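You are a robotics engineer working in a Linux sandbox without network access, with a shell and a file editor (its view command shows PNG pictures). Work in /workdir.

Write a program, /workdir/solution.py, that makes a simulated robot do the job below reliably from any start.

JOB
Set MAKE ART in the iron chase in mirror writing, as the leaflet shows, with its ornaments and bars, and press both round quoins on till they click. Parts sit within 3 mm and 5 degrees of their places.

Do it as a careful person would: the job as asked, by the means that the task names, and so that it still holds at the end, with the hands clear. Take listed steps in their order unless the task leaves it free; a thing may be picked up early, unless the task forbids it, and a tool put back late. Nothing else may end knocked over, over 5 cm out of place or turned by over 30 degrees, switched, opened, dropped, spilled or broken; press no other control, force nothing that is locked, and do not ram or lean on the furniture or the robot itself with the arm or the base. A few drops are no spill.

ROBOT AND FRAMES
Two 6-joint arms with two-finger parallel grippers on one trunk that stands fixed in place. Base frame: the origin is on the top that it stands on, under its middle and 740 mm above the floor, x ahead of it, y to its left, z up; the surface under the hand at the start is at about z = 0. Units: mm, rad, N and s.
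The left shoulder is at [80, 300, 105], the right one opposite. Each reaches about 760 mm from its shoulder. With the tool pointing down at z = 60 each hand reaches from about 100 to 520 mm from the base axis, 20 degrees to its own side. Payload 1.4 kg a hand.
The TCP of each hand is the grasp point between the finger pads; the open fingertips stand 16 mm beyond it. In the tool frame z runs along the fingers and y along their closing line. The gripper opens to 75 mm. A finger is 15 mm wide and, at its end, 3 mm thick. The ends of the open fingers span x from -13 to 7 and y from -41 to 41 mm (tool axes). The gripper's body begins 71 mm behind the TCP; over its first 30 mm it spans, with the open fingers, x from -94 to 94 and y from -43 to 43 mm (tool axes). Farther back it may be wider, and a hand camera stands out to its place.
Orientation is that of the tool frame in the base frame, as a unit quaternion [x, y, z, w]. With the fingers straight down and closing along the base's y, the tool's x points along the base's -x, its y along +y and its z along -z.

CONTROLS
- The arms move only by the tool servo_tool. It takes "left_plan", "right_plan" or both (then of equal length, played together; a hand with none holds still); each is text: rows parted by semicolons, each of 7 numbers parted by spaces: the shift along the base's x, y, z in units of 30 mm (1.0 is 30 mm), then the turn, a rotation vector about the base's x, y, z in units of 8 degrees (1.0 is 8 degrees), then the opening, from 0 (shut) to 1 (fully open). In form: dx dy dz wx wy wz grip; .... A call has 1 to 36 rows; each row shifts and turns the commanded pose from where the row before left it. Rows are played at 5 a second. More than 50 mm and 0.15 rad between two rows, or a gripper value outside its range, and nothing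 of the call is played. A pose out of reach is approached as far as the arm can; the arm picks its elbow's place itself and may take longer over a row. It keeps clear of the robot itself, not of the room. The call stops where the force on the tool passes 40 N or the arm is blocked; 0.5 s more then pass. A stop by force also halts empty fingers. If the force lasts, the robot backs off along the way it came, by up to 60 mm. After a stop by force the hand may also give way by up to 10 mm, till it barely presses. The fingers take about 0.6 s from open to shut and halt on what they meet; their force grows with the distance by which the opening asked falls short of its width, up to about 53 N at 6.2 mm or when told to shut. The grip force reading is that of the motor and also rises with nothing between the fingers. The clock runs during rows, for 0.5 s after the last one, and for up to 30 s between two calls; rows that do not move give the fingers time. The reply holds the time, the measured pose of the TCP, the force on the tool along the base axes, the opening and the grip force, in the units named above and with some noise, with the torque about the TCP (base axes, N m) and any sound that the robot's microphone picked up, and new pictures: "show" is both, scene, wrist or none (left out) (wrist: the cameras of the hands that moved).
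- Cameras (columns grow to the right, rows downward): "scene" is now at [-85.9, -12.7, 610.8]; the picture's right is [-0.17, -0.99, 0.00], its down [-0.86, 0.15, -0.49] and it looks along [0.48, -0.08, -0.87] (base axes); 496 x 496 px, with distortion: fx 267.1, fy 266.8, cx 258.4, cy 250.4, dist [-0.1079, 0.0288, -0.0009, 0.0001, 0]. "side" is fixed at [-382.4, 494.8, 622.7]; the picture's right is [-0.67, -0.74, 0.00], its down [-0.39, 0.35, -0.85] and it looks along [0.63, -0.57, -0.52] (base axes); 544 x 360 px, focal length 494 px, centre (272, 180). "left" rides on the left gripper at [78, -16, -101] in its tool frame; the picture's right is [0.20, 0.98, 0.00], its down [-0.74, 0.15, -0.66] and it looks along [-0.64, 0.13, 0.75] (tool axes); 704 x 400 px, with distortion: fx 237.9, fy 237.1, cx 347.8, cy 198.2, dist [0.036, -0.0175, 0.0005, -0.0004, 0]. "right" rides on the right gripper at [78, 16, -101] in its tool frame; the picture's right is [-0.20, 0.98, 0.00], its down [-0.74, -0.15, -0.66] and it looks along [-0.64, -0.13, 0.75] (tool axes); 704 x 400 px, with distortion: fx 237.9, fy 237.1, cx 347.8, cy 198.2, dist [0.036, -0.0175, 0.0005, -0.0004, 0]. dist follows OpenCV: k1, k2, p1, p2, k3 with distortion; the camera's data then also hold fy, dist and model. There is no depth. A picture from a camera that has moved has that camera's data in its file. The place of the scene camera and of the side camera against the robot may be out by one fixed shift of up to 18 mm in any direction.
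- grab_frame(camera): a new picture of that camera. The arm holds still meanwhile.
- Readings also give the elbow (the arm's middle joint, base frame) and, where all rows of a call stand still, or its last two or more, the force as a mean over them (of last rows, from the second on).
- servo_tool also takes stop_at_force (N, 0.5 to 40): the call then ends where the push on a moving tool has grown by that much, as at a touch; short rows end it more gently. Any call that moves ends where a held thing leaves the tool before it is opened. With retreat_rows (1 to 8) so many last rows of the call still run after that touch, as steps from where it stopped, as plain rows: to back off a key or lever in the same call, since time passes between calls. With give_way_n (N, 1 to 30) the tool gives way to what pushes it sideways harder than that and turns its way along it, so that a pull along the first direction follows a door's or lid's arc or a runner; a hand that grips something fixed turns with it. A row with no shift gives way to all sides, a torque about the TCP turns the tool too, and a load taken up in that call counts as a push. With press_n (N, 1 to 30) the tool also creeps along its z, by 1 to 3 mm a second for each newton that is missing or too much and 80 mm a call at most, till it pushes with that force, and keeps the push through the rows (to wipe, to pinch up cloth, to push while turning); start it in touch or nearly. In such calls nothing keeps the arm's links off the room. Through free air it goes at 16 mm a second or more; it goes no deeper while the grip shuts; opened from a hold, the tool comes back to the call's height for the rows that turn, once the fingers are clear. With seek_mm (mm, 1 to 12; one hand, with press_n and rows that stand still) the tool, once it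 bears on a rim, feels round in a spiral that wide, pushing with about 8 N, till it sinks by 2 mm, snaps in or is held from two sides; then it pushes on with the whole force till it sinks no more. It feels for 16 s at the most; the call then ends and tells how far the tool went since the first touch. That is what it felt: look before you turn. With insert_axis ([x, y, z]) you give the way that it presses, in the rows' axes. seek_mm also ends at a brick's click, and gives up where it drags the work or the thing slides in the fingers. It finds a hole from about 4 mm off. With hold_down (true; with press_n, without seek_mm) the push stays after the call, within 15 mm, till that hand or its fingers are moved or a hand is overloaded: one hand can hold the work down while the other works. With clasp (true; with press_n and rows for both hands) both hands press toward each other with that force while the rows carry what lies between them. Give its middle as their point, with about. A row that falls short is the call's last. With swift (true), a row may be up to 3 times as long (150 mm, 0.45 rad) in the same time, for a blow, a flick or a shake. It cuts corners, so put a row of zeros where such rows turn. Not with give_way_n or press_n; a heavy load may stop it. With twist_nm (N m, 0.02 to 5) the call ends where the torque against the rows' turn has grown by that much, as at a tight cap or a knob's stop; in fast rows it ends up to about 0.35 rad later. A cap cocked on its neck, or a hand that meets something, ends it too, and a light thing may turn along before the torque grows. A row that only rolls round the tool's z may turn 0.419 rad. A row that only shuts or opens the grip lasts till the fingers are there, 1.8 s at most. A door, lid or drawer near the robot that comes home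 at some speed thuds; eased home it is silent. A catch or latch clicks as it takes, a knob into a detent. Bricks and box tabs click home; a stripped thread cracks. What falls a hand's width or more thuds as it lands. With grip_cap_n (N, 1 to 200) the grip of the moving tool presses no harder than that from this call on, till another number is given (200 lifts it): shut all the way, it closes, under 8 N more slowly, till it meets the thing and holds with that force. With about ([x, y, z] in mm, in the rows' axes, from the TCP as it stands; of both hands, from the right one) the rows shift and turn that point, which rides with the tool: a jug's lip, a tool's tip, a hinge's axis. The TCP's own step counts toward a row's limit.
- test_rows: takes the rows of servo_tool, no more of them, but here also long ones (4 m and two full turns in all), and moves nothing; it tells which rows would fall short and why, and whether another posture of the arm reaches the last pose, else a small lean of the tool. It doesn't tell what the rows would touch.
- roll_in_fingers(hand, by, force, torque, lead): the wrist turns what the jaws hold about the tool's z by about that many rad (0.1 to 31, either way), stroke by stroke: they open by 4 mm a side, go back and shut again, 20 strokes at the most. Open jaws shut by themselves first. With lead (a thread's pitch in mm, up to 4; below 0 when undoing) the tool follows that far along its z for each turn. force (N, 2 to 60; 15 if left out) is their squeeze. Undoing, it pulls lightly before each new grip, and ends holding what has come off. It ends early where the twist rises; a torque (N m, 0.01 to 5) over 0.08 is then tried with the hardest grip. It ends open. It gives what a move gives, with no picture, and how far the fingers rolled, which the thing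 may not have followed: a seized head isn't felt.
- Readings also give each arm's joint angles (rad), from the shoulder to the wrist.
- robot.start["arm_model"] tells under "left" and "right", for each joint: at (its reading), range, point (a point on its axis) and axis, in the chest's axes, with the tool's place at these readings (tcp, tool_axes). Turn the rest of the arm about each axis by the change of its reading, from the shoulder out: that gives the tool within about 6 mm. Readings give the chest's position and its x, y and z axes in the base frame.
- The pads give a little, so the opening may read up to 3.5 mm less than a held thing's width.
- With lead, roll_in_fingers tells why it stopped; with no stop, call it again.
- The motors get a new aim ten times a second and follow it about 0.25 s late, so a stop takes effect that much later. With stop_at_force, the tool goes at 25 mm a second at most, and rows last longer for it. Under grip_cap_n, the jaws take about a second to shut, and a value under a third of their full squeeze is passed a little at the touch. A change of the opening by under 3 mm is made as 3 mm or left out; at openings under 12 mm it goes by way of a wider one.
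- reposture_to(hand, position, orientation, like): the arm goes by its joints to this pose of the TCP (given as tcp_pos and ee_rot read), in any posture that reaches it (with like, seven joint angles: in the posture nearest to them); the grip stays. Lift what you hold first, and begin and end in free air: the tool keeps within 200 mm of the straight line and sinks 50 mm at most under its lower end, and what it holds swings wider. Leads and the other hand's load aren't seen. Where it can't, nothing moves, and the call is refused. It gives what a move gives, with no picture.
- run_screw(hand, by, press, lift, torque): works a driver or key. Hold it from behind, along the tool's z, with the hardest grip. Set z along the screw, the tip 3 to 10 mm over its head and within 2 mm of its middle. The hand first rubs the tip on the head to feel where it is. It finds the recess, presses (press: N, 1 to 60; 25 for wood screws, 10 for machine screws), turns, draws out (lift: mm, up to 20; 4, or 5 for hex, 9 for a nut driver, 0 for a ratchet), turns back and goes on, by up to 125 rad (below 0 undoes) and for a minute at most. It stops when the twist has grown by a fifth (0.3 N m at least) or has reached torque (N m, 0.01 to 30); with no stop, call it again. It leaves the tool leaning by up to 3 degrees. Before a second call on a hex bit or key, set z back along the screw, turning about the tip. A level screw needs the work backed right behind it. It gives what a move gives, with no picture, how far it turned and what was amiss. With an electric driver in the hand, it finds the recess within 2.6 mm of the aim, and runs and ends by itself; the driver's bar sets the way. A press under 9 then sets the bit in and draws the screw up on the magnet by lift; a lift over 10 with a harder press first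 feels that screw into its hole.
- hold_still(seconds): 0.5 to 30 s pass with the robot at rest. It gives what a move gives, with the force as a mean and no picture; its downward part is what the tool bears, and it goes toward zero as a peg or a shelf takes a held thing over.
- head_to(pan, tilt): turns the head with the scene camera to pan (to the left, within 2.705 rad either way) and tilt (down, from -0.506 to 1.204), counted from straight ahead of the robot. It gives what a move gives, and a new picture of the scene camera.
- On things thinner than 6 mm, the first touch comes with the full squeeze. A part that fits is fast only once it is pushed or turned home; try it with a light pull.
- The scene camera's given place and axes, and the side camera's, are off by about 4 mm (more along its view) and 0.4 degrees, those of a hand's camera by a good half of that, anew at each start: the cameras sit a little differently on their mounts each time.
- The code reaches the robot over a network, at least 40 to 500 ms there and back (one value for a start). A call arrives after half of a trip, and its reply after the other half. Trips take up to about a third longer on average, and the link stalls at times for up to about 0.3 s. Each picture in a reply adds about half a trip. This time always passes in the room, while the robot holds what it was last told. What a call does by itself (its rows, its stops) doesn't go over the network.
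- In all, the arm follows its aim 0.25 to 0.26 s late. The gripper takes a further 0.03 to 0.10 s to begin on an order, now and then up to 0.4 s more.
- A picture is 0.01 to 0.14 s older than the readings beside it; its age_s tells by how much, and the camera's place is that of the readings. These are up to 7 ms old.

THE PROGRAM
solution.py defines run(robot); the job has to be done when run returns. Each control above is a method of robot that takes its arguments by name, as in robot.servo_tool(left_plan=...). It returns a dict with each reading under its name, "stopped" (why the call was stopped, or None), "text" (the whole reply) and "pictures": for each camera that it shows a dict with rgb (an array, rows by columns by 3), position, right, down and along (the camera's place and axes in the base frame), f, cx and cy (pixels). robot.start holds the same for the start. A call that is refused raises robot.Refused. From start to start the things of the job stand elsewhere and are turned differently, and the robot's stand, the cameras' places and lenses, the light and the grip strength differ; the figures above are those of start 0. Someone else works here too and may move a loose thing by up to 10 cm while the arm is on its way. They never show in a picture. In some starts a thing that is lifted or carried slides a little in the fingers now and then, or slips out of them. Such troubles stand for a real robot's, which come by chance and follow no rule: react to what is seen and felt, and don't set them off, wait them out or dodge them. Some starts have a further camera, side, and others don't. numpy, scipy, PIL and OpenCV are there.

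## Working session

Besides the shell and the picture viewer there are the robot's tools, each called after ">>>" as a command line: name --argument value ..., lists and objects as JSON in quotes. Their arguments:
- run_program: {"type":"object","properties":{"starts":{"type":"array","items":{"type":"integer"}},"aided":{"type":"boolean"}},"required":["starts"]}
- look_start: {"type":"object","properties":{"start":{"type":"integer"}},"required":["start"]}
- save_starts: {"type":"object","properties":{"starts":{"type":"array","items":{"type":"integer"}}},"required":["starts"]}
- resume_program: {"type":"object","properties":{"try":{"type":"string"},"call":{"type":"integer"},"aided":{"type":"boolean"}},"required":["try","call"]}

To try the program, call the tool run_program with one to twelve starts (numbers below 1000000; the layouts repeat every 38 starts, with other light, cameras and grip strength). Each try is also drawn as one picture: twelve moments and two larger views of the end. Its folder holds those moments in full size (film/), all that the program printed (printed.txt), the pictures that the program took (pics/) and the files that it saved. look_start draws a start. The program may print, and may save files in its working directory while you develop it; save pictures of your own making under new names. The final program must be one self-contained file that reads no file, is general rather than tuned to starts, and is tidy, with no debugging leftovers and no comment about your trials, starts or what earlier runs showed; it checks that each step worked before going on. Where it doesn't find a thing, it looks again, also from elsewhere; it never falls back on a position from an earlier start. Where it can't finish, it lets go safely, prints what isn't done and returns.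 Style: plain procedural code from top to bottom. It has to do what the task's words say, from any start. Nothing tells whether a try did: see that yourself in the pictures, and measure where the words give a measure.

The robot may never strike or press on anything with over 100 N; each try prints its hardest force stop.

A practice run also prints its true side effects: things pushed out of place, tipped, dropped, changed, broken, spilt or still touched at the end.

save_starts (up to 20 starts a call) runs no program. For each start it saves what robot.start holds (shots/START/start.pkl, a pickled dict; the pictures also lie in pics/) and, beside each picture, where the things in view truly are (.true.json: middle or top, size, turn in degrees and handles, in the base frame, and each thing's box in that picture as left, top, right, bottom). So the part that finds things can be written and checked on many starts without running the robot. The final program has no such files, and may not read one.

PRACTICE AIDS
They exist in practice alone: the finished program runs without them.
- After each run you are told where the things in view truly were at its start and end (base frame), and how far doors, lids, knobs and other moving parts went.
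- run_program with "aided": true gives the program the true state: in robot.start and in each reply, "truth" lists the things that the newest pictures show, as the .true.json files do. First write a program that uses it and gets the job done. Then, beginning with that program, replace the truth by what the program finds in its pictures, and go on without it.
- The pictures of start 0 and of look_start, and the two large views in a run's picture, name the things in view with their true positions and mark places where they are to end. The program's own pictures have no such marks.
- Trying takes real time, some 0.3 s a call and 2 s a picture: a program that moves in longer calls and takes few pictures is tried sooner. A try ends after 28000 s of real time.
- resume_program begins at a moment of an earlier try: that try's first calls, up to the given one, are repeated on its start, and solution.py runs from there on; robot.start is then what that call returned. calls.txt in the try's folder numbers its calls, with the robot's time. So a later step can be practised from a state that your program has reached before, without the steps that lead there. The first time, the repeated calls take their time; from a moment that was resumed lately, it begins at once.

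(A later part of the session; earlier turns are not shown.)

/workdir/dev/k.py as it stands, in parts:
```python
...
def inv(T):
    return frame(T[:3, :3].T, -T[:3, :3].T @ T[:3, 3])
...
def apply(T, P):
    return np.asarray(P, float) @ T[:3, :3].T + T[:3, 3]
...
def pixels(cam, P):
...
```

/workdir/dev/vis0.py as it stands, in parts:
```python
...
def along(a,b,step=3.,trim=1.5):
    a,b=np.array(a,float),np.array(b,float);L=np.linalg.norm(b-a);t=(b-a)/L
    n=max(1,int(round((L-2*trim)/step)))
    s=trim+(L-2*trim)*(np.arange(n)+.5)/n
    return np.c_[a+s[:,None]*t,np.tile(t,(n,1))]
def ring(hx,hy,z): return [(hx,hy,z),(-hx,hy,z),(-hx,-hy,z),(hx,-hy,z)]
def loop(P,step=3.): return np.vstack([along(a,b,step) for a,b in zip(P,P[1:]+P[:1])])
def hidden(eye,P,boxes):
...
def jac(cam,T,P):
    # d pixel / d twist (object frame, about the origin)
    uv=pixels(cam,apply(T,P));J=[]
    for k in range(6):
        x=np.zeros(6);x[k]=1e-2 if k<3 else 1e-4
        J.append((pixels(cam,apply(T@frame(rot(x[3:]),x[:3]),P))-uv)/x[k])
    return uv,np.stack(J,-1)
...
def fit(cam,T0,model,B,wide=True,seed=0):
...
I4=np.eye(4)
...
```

View /workdir/v/a.png

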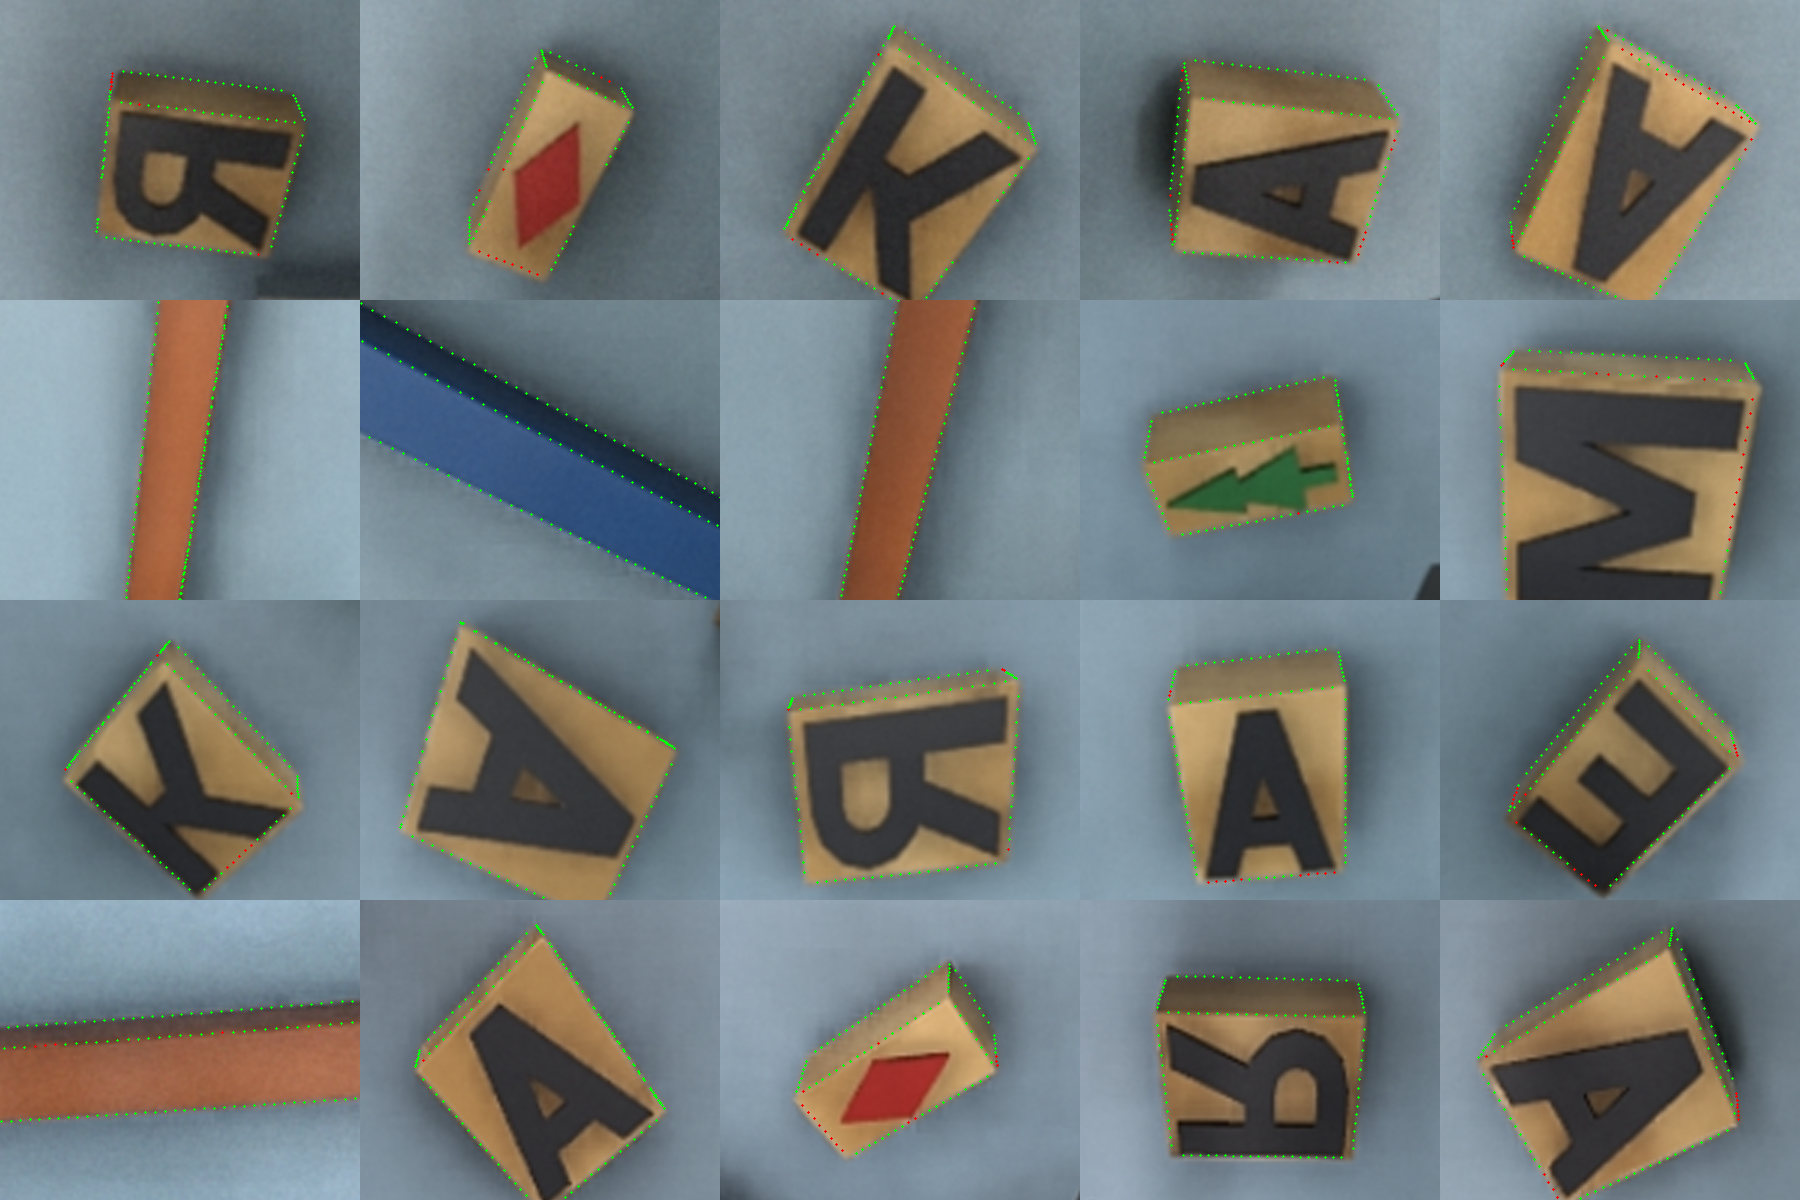

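```bash
cd /workdir; cat > dev/a11.py <<'E'
import sys;sys.path.insert(0,'dev')
from vis0 import *
import pickle
P=pickle.load(open('parts.pkl','rb'))
S=10;tiles=[]
for name in sorted({o['name'] for o in P if 'block' in o['name']}):
    a,b=np.meshgrid(np.arange(-230,230)/S,-np.arange(-230,230)/S);acc=[]
    for o in P:
        if o['name']!=name or o['R']['good']<.8: continue
        uv=pixels(o,apply(o['R']['T'],np.stack([a,b,a*0+22],-1))).astype('f')
        im=cv2.remap(o['rgb'][:,:,::-1].astype('f'),uv[...,0],uv[...,1],cv2.INTER_CUBIC)
        f=cv2.remap(o['free'],uv[...,0],uv[...,1],0)>0
        im=im/np.percentile(im[...,2][f],90)*220;im[~f]=np.nan;acc.append(im)
    im=np.nan_to_num(np.nanmedian(acc,0)).clip(0,255).astype(np.uint8)
    g=cv2.GaussianBlur(im.astype('f'),(0,0),1.5)
    ch=g[...,1] if 'diamond' in name else g[...,2]
    w=[o for o in P if o['name']==name][0]['size'][0]
    inside=(np.abs(a)<w/2-1.1)&(np.abs(b)<19.9)
    v=ch[inside];thr=(np.percentile(v,8)+np.percentile(v,85))/2
    m=((ch<thr)&inside).astype(np.uint8)
    cs,_=cv2.findContours(m,cv2.RETR_CCOMP,cv2.CHAIN_APPROX_NONE)
    for c in cs:
        if len(c)<60: continue
        p=cv2.approxPolyDP(c,7,True);cv2.polylines(im,[p],True,(0,255,0))
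        print(name,len(acc),[(round((x-230)/S,1),round((230-y)/S,1)) for x,y in p[:,0].tolist()])
    for i in range(-20,21,5):
        for j in range(-20,21,5): cv2.circle(im,(230+S*i,230+S*j),2 if i==j==0 else 1,(255,0,255),-1)
    tiles.append(im)
cv2.imwrite('v/a.png',np.vstack([np.hstack(tiles[i*4:i*4+4]) for i in range(2)]))
E
python3 dev/a11.py 2>&1 | grep -v Warn
```

```text
diamond ornament block 8 [(0.3, 14.8), (-2.3, 11.9), (-8.1, 0.3), (-6.9, -3.8), (-0.3, -15.1), (8.0, -0.5)]
letter a block 29 [(-3.4, 18.7), (-15.0, -18.1), (-7.4, -18.5), (-4.5, -11.7), (4.5, -12.0), (7.1, -18.4), (14.3, -18.6), (14.6, -16.3), (4.3, 17.7), (3.2, 18.8)]
letter e block 8 [(12.3, 18.4), (-11.9, 18.6), (-11.3, 11.7), (2.8, 11.5), (4.7, 10.8), (5.5, 9.0), (5.0, 4.3), (-7.4, 3.7), (-8.1, 2.4), (-7.3, -3.8), (4.2, -4.5), (5.5, -6.0), (5.3, -10.2), (1.5, -11.2), (-11.5, -11.4), (-12.3, -15.8), (-11.6, -19.5), (10.0, -19.6), (12.8, -18.6)]
letter k block 10 [(15.3, 18.2), (7.2, 18.3), (6.9, 8.5), (5.8, 5.9), (-4.8, 18.5), (-13.5, 18.5), (-4.3, 3.8), (-12.8, -14.3), (-13.6, -18.2), (-5.8, -18.3), (1.6, -5.0), (3.6, -4.3), (6.9, -5.6), (7.6, -18.2), (14.7, -18.0)]
letter m block 5 [(-18.7, 19.1), (-18.8, -18.5), (-11.2, -18.2), (-10.0, 0.4), (-3.3, -13.1), (3.4, -13.0), (7.6, -2.4), (9.5, -0.8), (10.7, -18.0), (17.6, -18.6), (18.4, 10.8), (17.7, 19.1), (6.9, 19.5), (-0.4, 0.3), (-7.8, 18.9), (-9.9, 19.8)]
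letter r block 13 [(14.2, 18.6), (-1.7, 18.7), (-7.8, 16.9), (-11.9, 13.1), (-13.7, 7.9), (-12.1, 2.0), (-6.9, -3.3), (-13.6, -17.0), (-13.5, -18.7), (-5.6, -18.5), (1.3, -5.3), (2.9, -4.0), (6.5, -5.0), (6.7, -18.4), (14.0, -18.3), (14.8, -14.1)]
letter r block 13 [(-5.3, 9.2), (-1.7, 11.6), (6.0, 11.4), (6.4, 4.1), (5.6, 3.3), (-4.0, 4.1), (-5.6, 6.1)]
letter t block 10 [(-12.9, 18.5), (-13.2, 11.3), (-4.4, 10.2), (-4.0, -18.0), (3.2, -18.8), (4.2, 9.9), (5.3, 10.8), (12.9, 11.3), (13.2, 18.0)]
tree ornament block 10 [(-0.2, 18.4), (-5.7, 3.0), (-3.9, -0.2), (-8.1, -11.2), (-3.2, -12.6), (-2.2, -18.8), (0.8, -19.6), (2.0, -18.3), (2.5, -12.6), (7.0, -11.9), (7.7, -10.8), (3.3, 0.8), (5.4, 2.7)]
```

View /workdir/v/a.png

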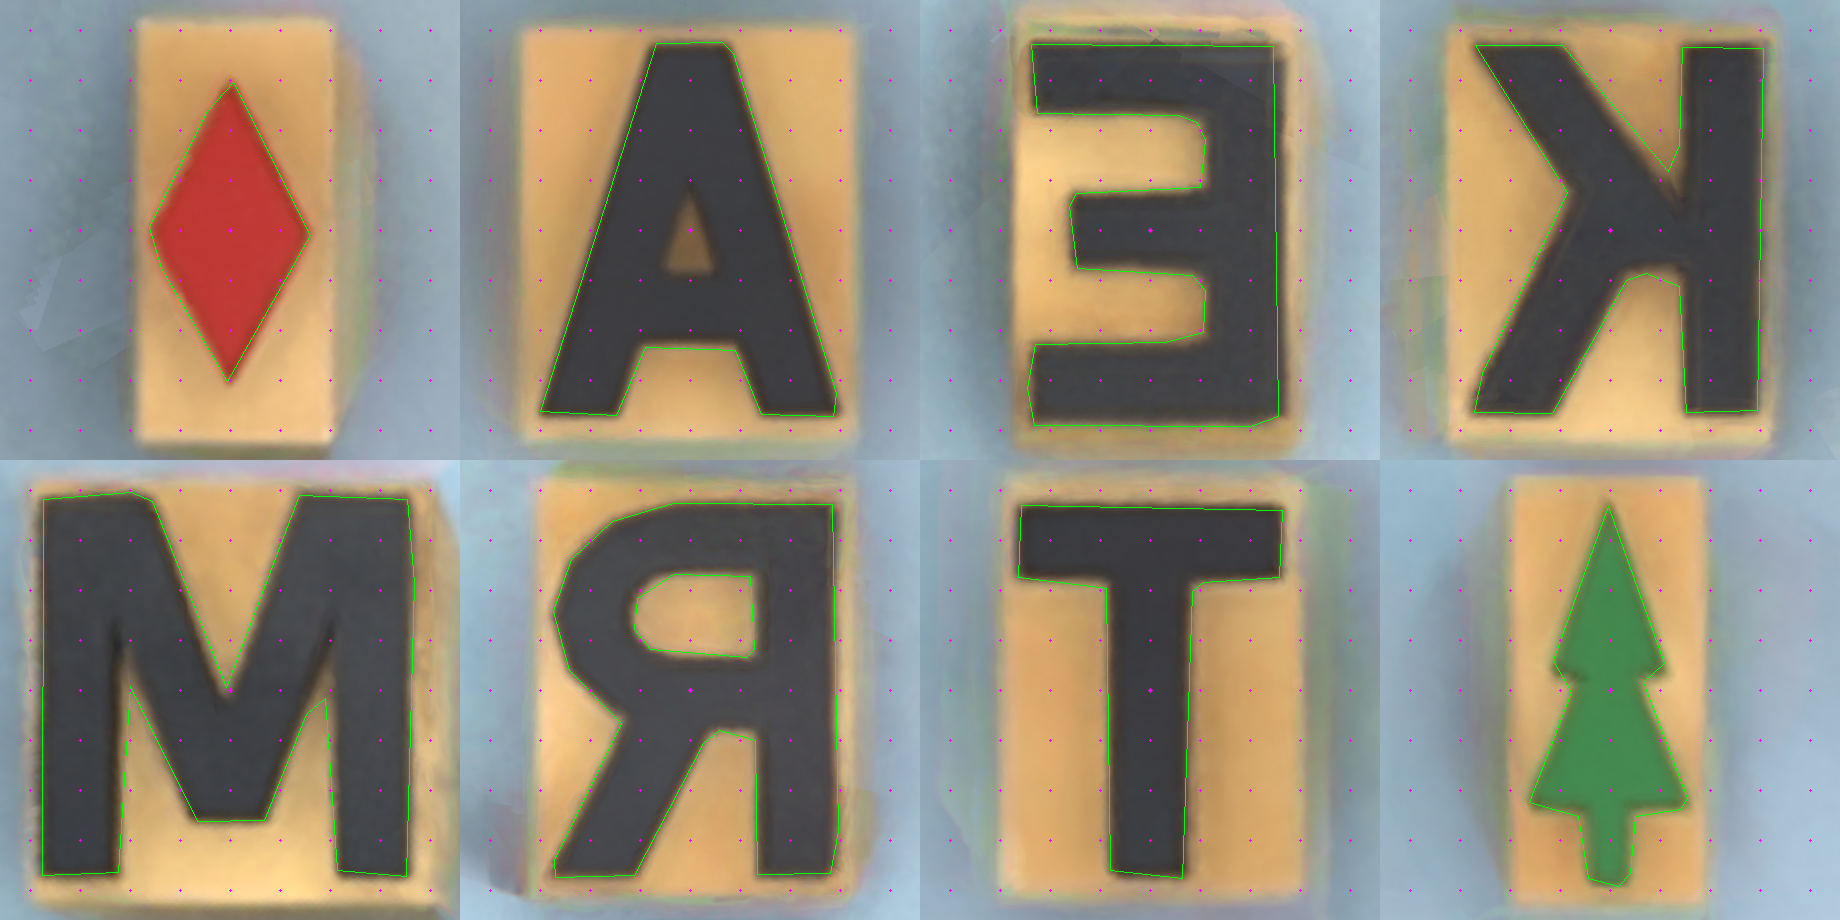

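```bash
cd /workdir; cat > dev/a12.py <<'E'
import sys;sys.path.insert(0,'dev')
from vis0 import *
import pickle
np.set_printoptions(suppress=True,linewidth=200,precision=2)
P=pickle.load(open('parts.pkl','rb'))
G={'diamond ornament block':[[(0,15),(-8,0),(0,-15),(8,0)]],
'letter a block':[[(-3.3,18),(-14.5,-18),(-7.3,-18),(-5,-11.3),(5,-11.3),(7.3,-18),(14.5,-18),(3.3,18)],[(0,4.5),(2.8,-4.5),(-2.8,-4.5)]],
'letter e block':[[(12.5,18),(-11.5,18),(-11.5,11.3),(5.5,11.3),(5.5,3.4),(-7.6,3.4),(-7.6,-3.4),(5.5,-3.4),(5.5,-11.3),(-11.5,-11.3),(-11.5,-18),(12.5,-18)]],
'letter k block':[[(14.5,18),(7.5,18),(7.5,3),(-4.8,18),(-13.3,18),(-3,4.5),(-13.5,-18),(-5.8,-18),(2.2,-3.5),(7.5,-4.5),(7.5,-18),(14.5,-18)]],
'letter m block':[[(-18,18),(-18,-18),(-11,-18),(-11,5),(-3.3,-12.6),(3.3,-12.6),(11,5),(11,-18),(18,-18),(18,18),(7.2,18),(0,-1),(-7.2,18)]],
'letter r block':[[(14,18),(-1.7,18.2),(-7.8,16.5),(-11.7,12.8),(-13.2,7.6),(-11.7,2.2),(-6.4,-2.8),(-13.5,-18),(-5.8,-18),(2,-3.7),(7,-3.7),(7,-18),(14,-18)],[(-5.6,9.2),(-1.7,11.7),(7,11.7),(7,3.2),(-3,3.4),(-5.9,6.1)]],
'letter t block':[[(-13,18),(-13,11.3),(-3.6,11.3),(-3.6,-18),(3.6,-18),(3.6,11.3),(13,11.3),(13,18)]],
'tree ornament block':[[(0,18),(-5.7,2),(-3,1.5),(-8,-11.5),(-2,-12),(-2,-19),(2,-19),(2,-12),(8,-11.5),(3,1.5),(5.7,2)]]}
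G={k:[np.array(p,float) for p in v] for k,v in G.items()}
def block_model(w,l,h,top,polys):
    c=ring(w/2,l/2,h);b=ring(w/2,l/2,0)
    parts=[loop(c,2),loop(b,2),np.vstack([along(p,q,2) for p,q in zip(c,b)])]
    E=np.vstack(parts);lab=np.concatenate([np.full(len(p),i) for i,p in enumerate(parts)]);lab=np.c_[lab,0*lab,0*lab]
    GE=[];GL=[];n0=0
    for p in polys:
        for i in range(len(p)):
            a,b=p[i],p[(i+1)%len(p)]
            if np.linalg.norm(a-b)<3.5: continue
            e=along(np.r_[a,top],np.r_[b,top],2);GE.append(e)
            GL+=[(3+n0+i,3+n0+(i+1)%len(p),np.linalg.norm(x[:2]-a)/np.linalg.norm(a-b)) for x in e]
        n0+=len(p)
    GE=np.vstack(GE);GL=np.array(GL)
    m=np.zeros((300,300),np.uint8);cv2.fillPoly(m,[np.rint((p+30)*5).astype(np.int32) for p in polys],1)
    def model(eye):
        g=GE.copy();facing=(eye[0]-g[:,0])*g[:,4]-(eye[1]-g[:,1])*g[:,3]>0
        g[facing,2]=h
        A=np.vstack([E,g]);L=np.vstack([lab,GL])
        v=~hidden(eye,A[:,:3],[(I4,(-w/2,-l/2,0),(w/2,l/2,h))])
        out=np.c_[A[:,4],-A[:,3]]*np.where(L[:,0]>=3,1.,-1.)[:,None]*1.2
        for z in (h,(h+top)/2,top):
            q=A[:,:2]+out;q=q+(eye[:2]-q)*np.maximum(z-A[:,2:3],0)/(eye[2]-A[:,2:3])
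            ij=np.clip(np.rint((q+30)*5).astype(int),0,299);v&=~((m[ij[:,1],ij[:,0]]>0)&(A[:,2]>h-.1))
        return A[v],L[v]
    return model
h=21.;top=23.
for it in range(4):
  tot=[]
  for name,polys in G.items():
    nv=sum(len(p) for p in polys);N=np.zeros((2*nv+2,)*2);b=np.zeros(2*nv+2);gs=[];es=[]
    for o in P:
        if o['name']!=name: continue
        c=dict(o);R=fit(c,o['R']['T'],block_model(*o['size'][:2],h,top,polys),np.diag([1,1,2,.02,.02,.02]),wide=it==0)
        o['R']=R;gs.append(R['good']);es.append(R['e'][np.abs(R['e'])<1].std())
        E=R['E'];lab=R['lab'];uv,J=jac(c,R['T'],E[:,:3]);A=np.einsum('ij,ijk->ik',R['n'],J)
        D=np.zeros((len(E),2*nv+2))
        for k,(i,j,t) in enumerate(lab):
            if i>=3:
                i=int(i-3);j=int(j-3);D[k,2*i:2*i+2]+=(1-t)*A[k,:2];D[k,2*j:2*j+2]+=t*A[k,:2]
        D[:,-2]=(np.abs(E[:,2]-h)<1e-3)*(lab[:,0]!=2)*A[:,2];D[:,-1]=(np.abs(E[:,2]-top)<1e-3)*A[:,2]
        w=R['w']*(np.abs(R['e'])<2)/(1+(R['e']/.8)**2)
        M=np.c_[A,D];Hh=(M.T*w)@M+np.diag([.01]*3+[100]*3+[0]*D.shape[1]);g=(M.T*w)@R['e']
        Si=np.linalg.inv(Hh[:6,:6]);N+=Hh[6:,6:]-Hh[6:,:6]@Si@Hh[:6,6:];b+=g[6:]-Hh[6:,:6]@Si@g[:6]
    x=np.linalg.solve(N+np.eye(len(b))*1.,b);tot.append(x[-2:])
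    x=np.linalg.solve(N[:-2,:-2]+np.eye(len(b)-2)*2.,b[:-2]).reshape(-1,2);k=0
    for p in polys: p+=x[k:k+len(p)];k+=len(p)
    if it==3: print(name,np.mean(gs).round(2),np.mean(es).round(2),[[tuple(v) for v in p.round(1).tolist()] for p in polys])
  print(np.array(tot).T+[[h],[top]])
pickle.dump(P,open('parts2.pkl','wb'))
E
python3 dev/a12.py
```

```text
[[21.66 20.95 21.05 21.27 20.95 20.92 20.96 21.11]
 [24.13 23.67 23.5  23.68 23.26 23.35 23.54 23.72]]
[[21.71 20.99 21.31 21.29 21.01 21.18 20.99 21.18]
 [24.16 23.62 23.36 23.67 23.36 23.42 23.52 23.8 ]]
[[21.72 21.03 21.32 21.29 21.01 21.2  21.02 21.22]
 [24.16 23.59 23.28 23.66 23.37 23.42 23.51 23.8 ]]
diamond ornament block 0.87 0.33 [[(-0.2, 15.1), (-8.2, -0.1), (-0.2, -15.0), (7.6, 0.0)]]
letter a block 0.95 0.26 [[(-3.8, 18.5), (-14.9, -18.3), (-7.3, -18.3), (-5.1, -11.0), (5.1, -11.0), (7.3, -18.3), (14.9, -18.3), (3.9, 18.5)], [(-0.0, 5.4), (3.0, -4.4), (-3.0, -4.3)]]
letter e block 0.86 0.28 [[(11.8, 18.2), (-12.0, 18.2), (-11.9, 11.5), (4.9, 11.4), (4.8, 3.1), (-8.3, 3.1), (-8.3, -3.2), (4.9, -3.3), (4.8, -11.5), (-12.1, -11.5), (-12.1, -18.3), (11.8, -18.3)]]
letter k block 0.92 0.28 [[(14.4, 18.5), (7.5, 18.4), (7.3, 0.8), (-5.3, 18.5), (-13.5, 18.5), (-3.4, 3.7), (-14.1, -18.1), (-5.9, -18.2), (1.9, -2.9), (7.4, -4.2), (7.5, -18.1), (14.4, -18.2)]]
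letter m block 0.93 0.27 [[(-18.2, 18.6), (-18.3, -18.4), (-11.5, -18.3), (-10.8, 6.9), (-3.7, -12.9), (3.1, -12.8), (10.5, 6.6), (10.8, -18.4), (17.7, -18.4), (17.8, 18.7), (7.1, 18.7), (-0.2, -2.5), (-7.6, 18.7)]]
letter r block 0.92 0.26 [[(13.8, 18.5), (-1.7, 18.5), (-7.9, 16.9), (-12.0, 12.8), (-13.7, 7.6), (-12.1, 1.9), (-6.3, -3.3), (-14.0, -18.5), (-5.8, -18.5), (1.7, -3.7), (6.7, -3.8), (6.7, -18.6), (13.8, -18.6)], [(-6.2, 10.0), (-2.2, 12.0), (6.7, 11.9), (6.7, 2.8), (-3.3, 2.9), (-6.3, 5.8)]]
letter t block 0.94 0.27 [[(-13.0, 18.3), (-13.0, 11.2), (-3.7, 11.1), (-3.6, -18.6), (3.5, -18.6), (3.5, 11.1), (12.8, 11.2), (12.7, 18.3)]]
tree ornament block 0.94 0.31 [[(0.0, 18.8), (-5.6, 2.0), (-2.6, 1.4), (-7.8, -11.3), (-2.1, -11.7), (-1.9, -19.0), (1.8, -19.0), (1.9, -11.7), (7.7, -11.4), (2.5, 1.3), (5.5, 1.9)]]
[[21.7  21.03 21.32 21.27 21.02 21.19 21.01 21.22]
 [24.14 23.59 23.29 23.67 23.39 23.4  23.5  23.8 ]]
```

```bash
cd /workdir && ls -la . dev runs && cat dev/k.py && cat dev/ex.py
```

```text
.:
total 407356
drwxr-xr-x  8 agent agent      4096 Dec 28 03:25 .
drwxr-xr-x 22 root  root       4096 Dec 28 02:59 ..
-rw-r--r--  1 agent agent     94035 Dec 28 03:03 allt.pkl
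drwxr-xr-x  2 agent agent      4096 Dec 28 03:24 dev
-rw-r--r--  1 agent agent 117950976 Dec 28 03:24 parts.pkl
-rw-r--r--  1 agent agent 118872477 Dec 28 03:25 parts2.pkl
drwxr-xr-x  2 agent agent      4096 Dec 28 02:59 pics
-rw-r--r--  1 agent agent      1594 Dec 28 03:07 rect.py
drwxr-xr-x 11 agent agent      4096 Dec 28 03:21 runs
drwxr-xr-x 40 agent agent      4096 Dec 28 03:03 shots
-rw-r--r--  1 agent agent      6179 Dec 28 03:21 solution.py
drwxr-xr-x  3 agent agent      4096 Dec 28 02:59 start0
-rw-r--r--  1 agent agent      1004 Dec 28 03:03 stats.py
drwxr-xr-x  2 agent agent      4096 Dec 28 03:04 v
-rw-r--r--  1 agent agent  10242105 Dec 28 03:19 views.pkl
-rw-r--r--  1 agent agent 169918232 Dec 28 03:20 views2.pkl

dev:
total 88
drwxr-xr-x 2 agent agent 4096 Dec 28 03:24 .
drwxr-xr-x 8 agent agent 4096 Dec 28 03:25 ..
-rw-r--r-- 1 agent agent  759 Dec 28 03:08 a1.py
-rw-r--r-- 1 agent agent 1870 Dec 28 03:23 a10.py
-rw-r--r-- 1 agent agent 1535 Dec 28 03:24 a11.py
-rw-r--r-- 1 agent agent 4083 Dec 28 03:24 a12.py
-rw-r--r-- 1 agent agent 1356 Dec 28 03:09 a2.py
-rw-r--r-- 1 agent agent  523 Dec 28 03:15 a3.py
-rw-r--r-- 1 agent agent  586 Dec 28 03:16 a4.py
-rw-r--r-- 1 agent agent  909 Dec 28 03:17 a5.py
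-rw-r--r-- 1 agent agent 1457 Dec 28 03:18 a6.py
-rw-r--r-- 1 agent agent 2531 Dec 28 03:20 a7.py
-rw-r--r-- 1 agent agent 1917 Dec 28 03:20 a8.py
-rw-r--r-- 1 agent agent 1211 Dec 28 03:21 a9.py
-rw-r--r-- 1 agent agent 1508 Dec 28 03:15 ex.py
-rw-r--r-- 1 agent agent 3372 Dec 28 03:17 k.py
-rw-r--r-- 1 agent agent 1316 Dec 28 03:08 kin.py
-rw-r--r-- 1 agent agent 1433 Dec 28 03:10 p1.py
-rw-r--r-- 1 agent agent  535 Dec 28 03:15 p2.py
-rw-r--r-- 1 agent agent 1299 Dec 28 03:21 p3.py
-rw-r--r-- 1 agent agent 5026 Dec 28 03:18 vis0.py

runs:
total 44
drwxr-xr-x 11 agent agent 4096 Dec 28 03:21 .
drwxr-xr-x  8 agent agent 4096 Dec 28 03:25 ..
drwxr-xr-x  3 agent agent 4096 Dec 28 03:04 003_start18
drwxr-xr-x  4 agent agent 4096 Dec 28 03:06 004_start2
drwxr-xr-x  4 agent agent 4096 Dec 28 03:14 005_start18
drwxr-xr-x  4 agent agent 4096 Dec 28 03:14 005_start2
drwxr-xr-x  4 agent agent 4096 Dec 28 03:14 005_start9
drwxr-xr-x  4 agent agent 4096 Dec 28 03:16 006_start18
drwxr-xr-x  4 agent agent 4096 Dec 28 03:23 007_start2
drwxr-xr-x  4 agent agent 4096 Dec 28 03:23 007_start26
drwxr-xr-x  4 agent agent 4096 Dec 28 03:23 007_start29
import numpy as np
import cv2
from scipy.spatial.transform import Rotation as Rot

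HANDS = ('left', 'right')
BASE = {'left': np.array([60., 300., 105.]), 'right': np.array([60., -300., 105.])}
JOINT_AT = np.array([[0, 0, 0], [20, 0, 0], [20, 0, 264], [265, 0, 324], [265, 0, 250], [265, 0, 250]], float)
JOINT_AXIS = np.array([[0, 0, 1], [0, 1, 0], [0, 1, 0], [0, 1, 0], [1, 0, 0], [0, 0, 1]], float)
JOINT_LOW = np.array([-2.55, -1.50, -1.17, -3.05, -1.48, -2.05])
JOINT_HIGH = np.array([2.55, 2.0, 1.45, -0.04, 1.48, 2.05])
DOWN = np.diag([-1., 1., -1.])

def rot(v):
    return cv2.Rodrigues(np.asarray(v, float))[0]
def turn_of(R):
    return Rot.from_matrix(R).as_rotvec()
def frame(R=np.eye(3), p=(0, 0, 0)):
    T = np.eye(4)
    T[:3, :3], T[:3, 3] = R, p
    return T
def inv(T):
    return frame(T[:3, :3].T, -T[:3, :3].T @ T[:3, 3])
def flat(x, y, yaw, z=0.):
    return frame(rot([0, 0, yaw]), (x, y, z))
def apply(T, P):
    return np.asarray(P, float) @ T[:3, :3].T + T[:3, 3]
def wrap(a):
    return (a + np.pi) % (2 * np.pi) - np.pi
def chain(hand, q):
    G, points, axes = frame(p=BASE[hand]), [], []
    for at, axis, angle in zip(JOINT_AT, JOINT_AXIS, q):
        points.append(apply(G, at))
        axes.append(G[:3, :3] @ axis)
        R = rot(axis * angle)
        G = G @ frame(R, at - R @ at)
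    return G @ frame(DOWN, (221, 0, 83.7)), np.array(points), np.array(axes)
def fk(hand, q):
    return chain(hand, q)[0]
def ik(hand, T):
    w = apply(T, (-44, 0, -166.3)) - BASE[hand]
    yaw = np.arctan2(w[1], w[0])
    R = rot([0, 0, -yaw]) @ T[:3, :3] @ DOWN
    side = -np.arcsin(np.clip(R[1, 2], -1, 1))
    pitch = np.arctan2(R[0, 2], R[2, 2])
    roll = np.arctan2(R[1, 0], R[1, 1])
    r, z = np.hypot(w[0], w[1]) - 20 + 74 * np.sin(pitch), w[2] + 74 * np.cos(pitch)
    upper, fore = 264., np.hypot(245, 60)
    bend = np.arccos(np.clip((r * r + z * z - upper ** 2 - fore ** 2) / (2 * upper * fore), -1, 1))
    shoulder = np.arctan2(r, z) - np.arctan2(fore * np.sin(bend), upper + fore * np.cos(bend))
    elbow = bend - np.arctan2(245, 60)
    return np.array([yaw, shoulder, elbow, pitch - shoulder - elbow, side, roll])
def margin(q):
    return min((q - JOINT_LOW).min(), (JOINT_HIGH - q).min())
def tool(p, yaw, lean=0., side=0.):
    return frame(rot([0, 0, yaw]) @ rot([0, -lean, 0]) @ rot([side,0,0]) @ DOWN, p)
def read(r,h):
    return frame(Rot.from_quat(r[h+'_ee_rot']).as_matrix(), r[h+'_tcp_pos'])

def camera(pic):
    U, _, Vt = np.linalg.svd(np.array([pic['right'], pic['down'], pic['along']]).T)
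    K = np.array([[pic['f'], 0, pic['cx']], [0, pic.get('fy', pic['f']), pic['cy']], [0, 0, 1]])
    return {'T': frame(U @ Vt, pic['position']), 'K': K, 'dist': np.array(pic.get('dist', np.zeros(5)), float), 'rgb': pic['rgb']}
def pixels(cam, P):
    z = np.maximum(P[..., 2], 1e-3)
    x, y = P[..., 0] / z, P[..., 1] / z
    k1, k2, p1, p2, k3 = cam['dist']
    r = np.minimum(x * x + y * y, 3.6)
    u, v = x * k + 2 * p1 * x * y + p2 * (r + 2 * x * x), y * k + 2 * p2 * x * y + p1 * (r + 2 * y * y)
    K = cam['K']
    return np.stack([K[0, 0] * u + K[0, 2], K[1, 1] * v + K[1, 2]], -1)
def rays(cam, uv):
    u = cv2.undistortPointsIter(np.array(uv, float).reshape(-1, 1, 2), cam['K'], cam['dist'], None, None, (3, 30, 1e-6)).reshape(-1, 2)
    return np.c_[u, np.ones(len(u))]

import pickle
LOG=[]
S={}
def begin(robot):
    S['robot']=robot;S['r']=robot.start;LOG.append(('start',None,robot.start))
    for h in HANDS: S[h]=read(robot.start,h); S[h+'g']=1.
def rows(h,T,g,still=2,step=40,joint=True):
    q0,q1=ik(h,S[h]),ik(h,T)
    for n in range(1,100):
        if joint: P=[fk(h,q0+(q1-q0)*k/n) for k in range(n+1)]
        else:
            w=turn_of(T[:3,:3]@S[h][:3,:3].T)
            P=[frame(rot(w*k/n)@S[h][:3,:3],S[h][:3,3]+(T[:3,3]-S[h][:3,3])*k/n) for k in range(n+1)]
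        D=[np.r_[b[:3,3]-a[:3,3],turn_of(b[:3,:3]@a[:3,:3].T)] for a,b in zip(P,P[1:])]
        if all(np.linalg.norm(d[:3])<step and np.linalg.norm(d[3:])<.14 for d in D):break
    D+=[np.zeros(6)]*still
    return [' '.join('%.5f'%v for v in list(d[:3]/30)+list(np.degrees(d[3:])/8)+[g]) for d in D]
def go(h,T,g=None,show='none',tag='',still=2,step=40,joint=True,**kw):
    g=S[h+'g'] if g is None else g
    R=rows(h,T,g,still,step,joint)
    while R:
        r=S['robot'].servo_tool(**{h+'_plan':';'.join(R[:36])},show=show if len(R)<=36 else 'none',**kw);R=R[36:]
    S[h]=T;S['r']=r;S[h+'g']=g
    LOG.append((tag,(h,T,g),r))
    S.get("quiet",1) or print(tag,h,r['t'],T[:3,3].round(1),(read(r,h)[:3,3]-T[:3,3]).round(1),(1000*(ik(h,T)-ik(h,read(r,h)))).round(0),r['stopped'],r.get(h+'_mean force'),r[h+'_opening'],r[h+'_grip_force'])
    return r
def save(): pickle.dump(LOG,open('log.pkl','wb'))
def park(h):
    s=1 if h=='left' else -1
    return tool(BASE[h]*[1,1,0]+[170,s*60,150],s*.35)
```

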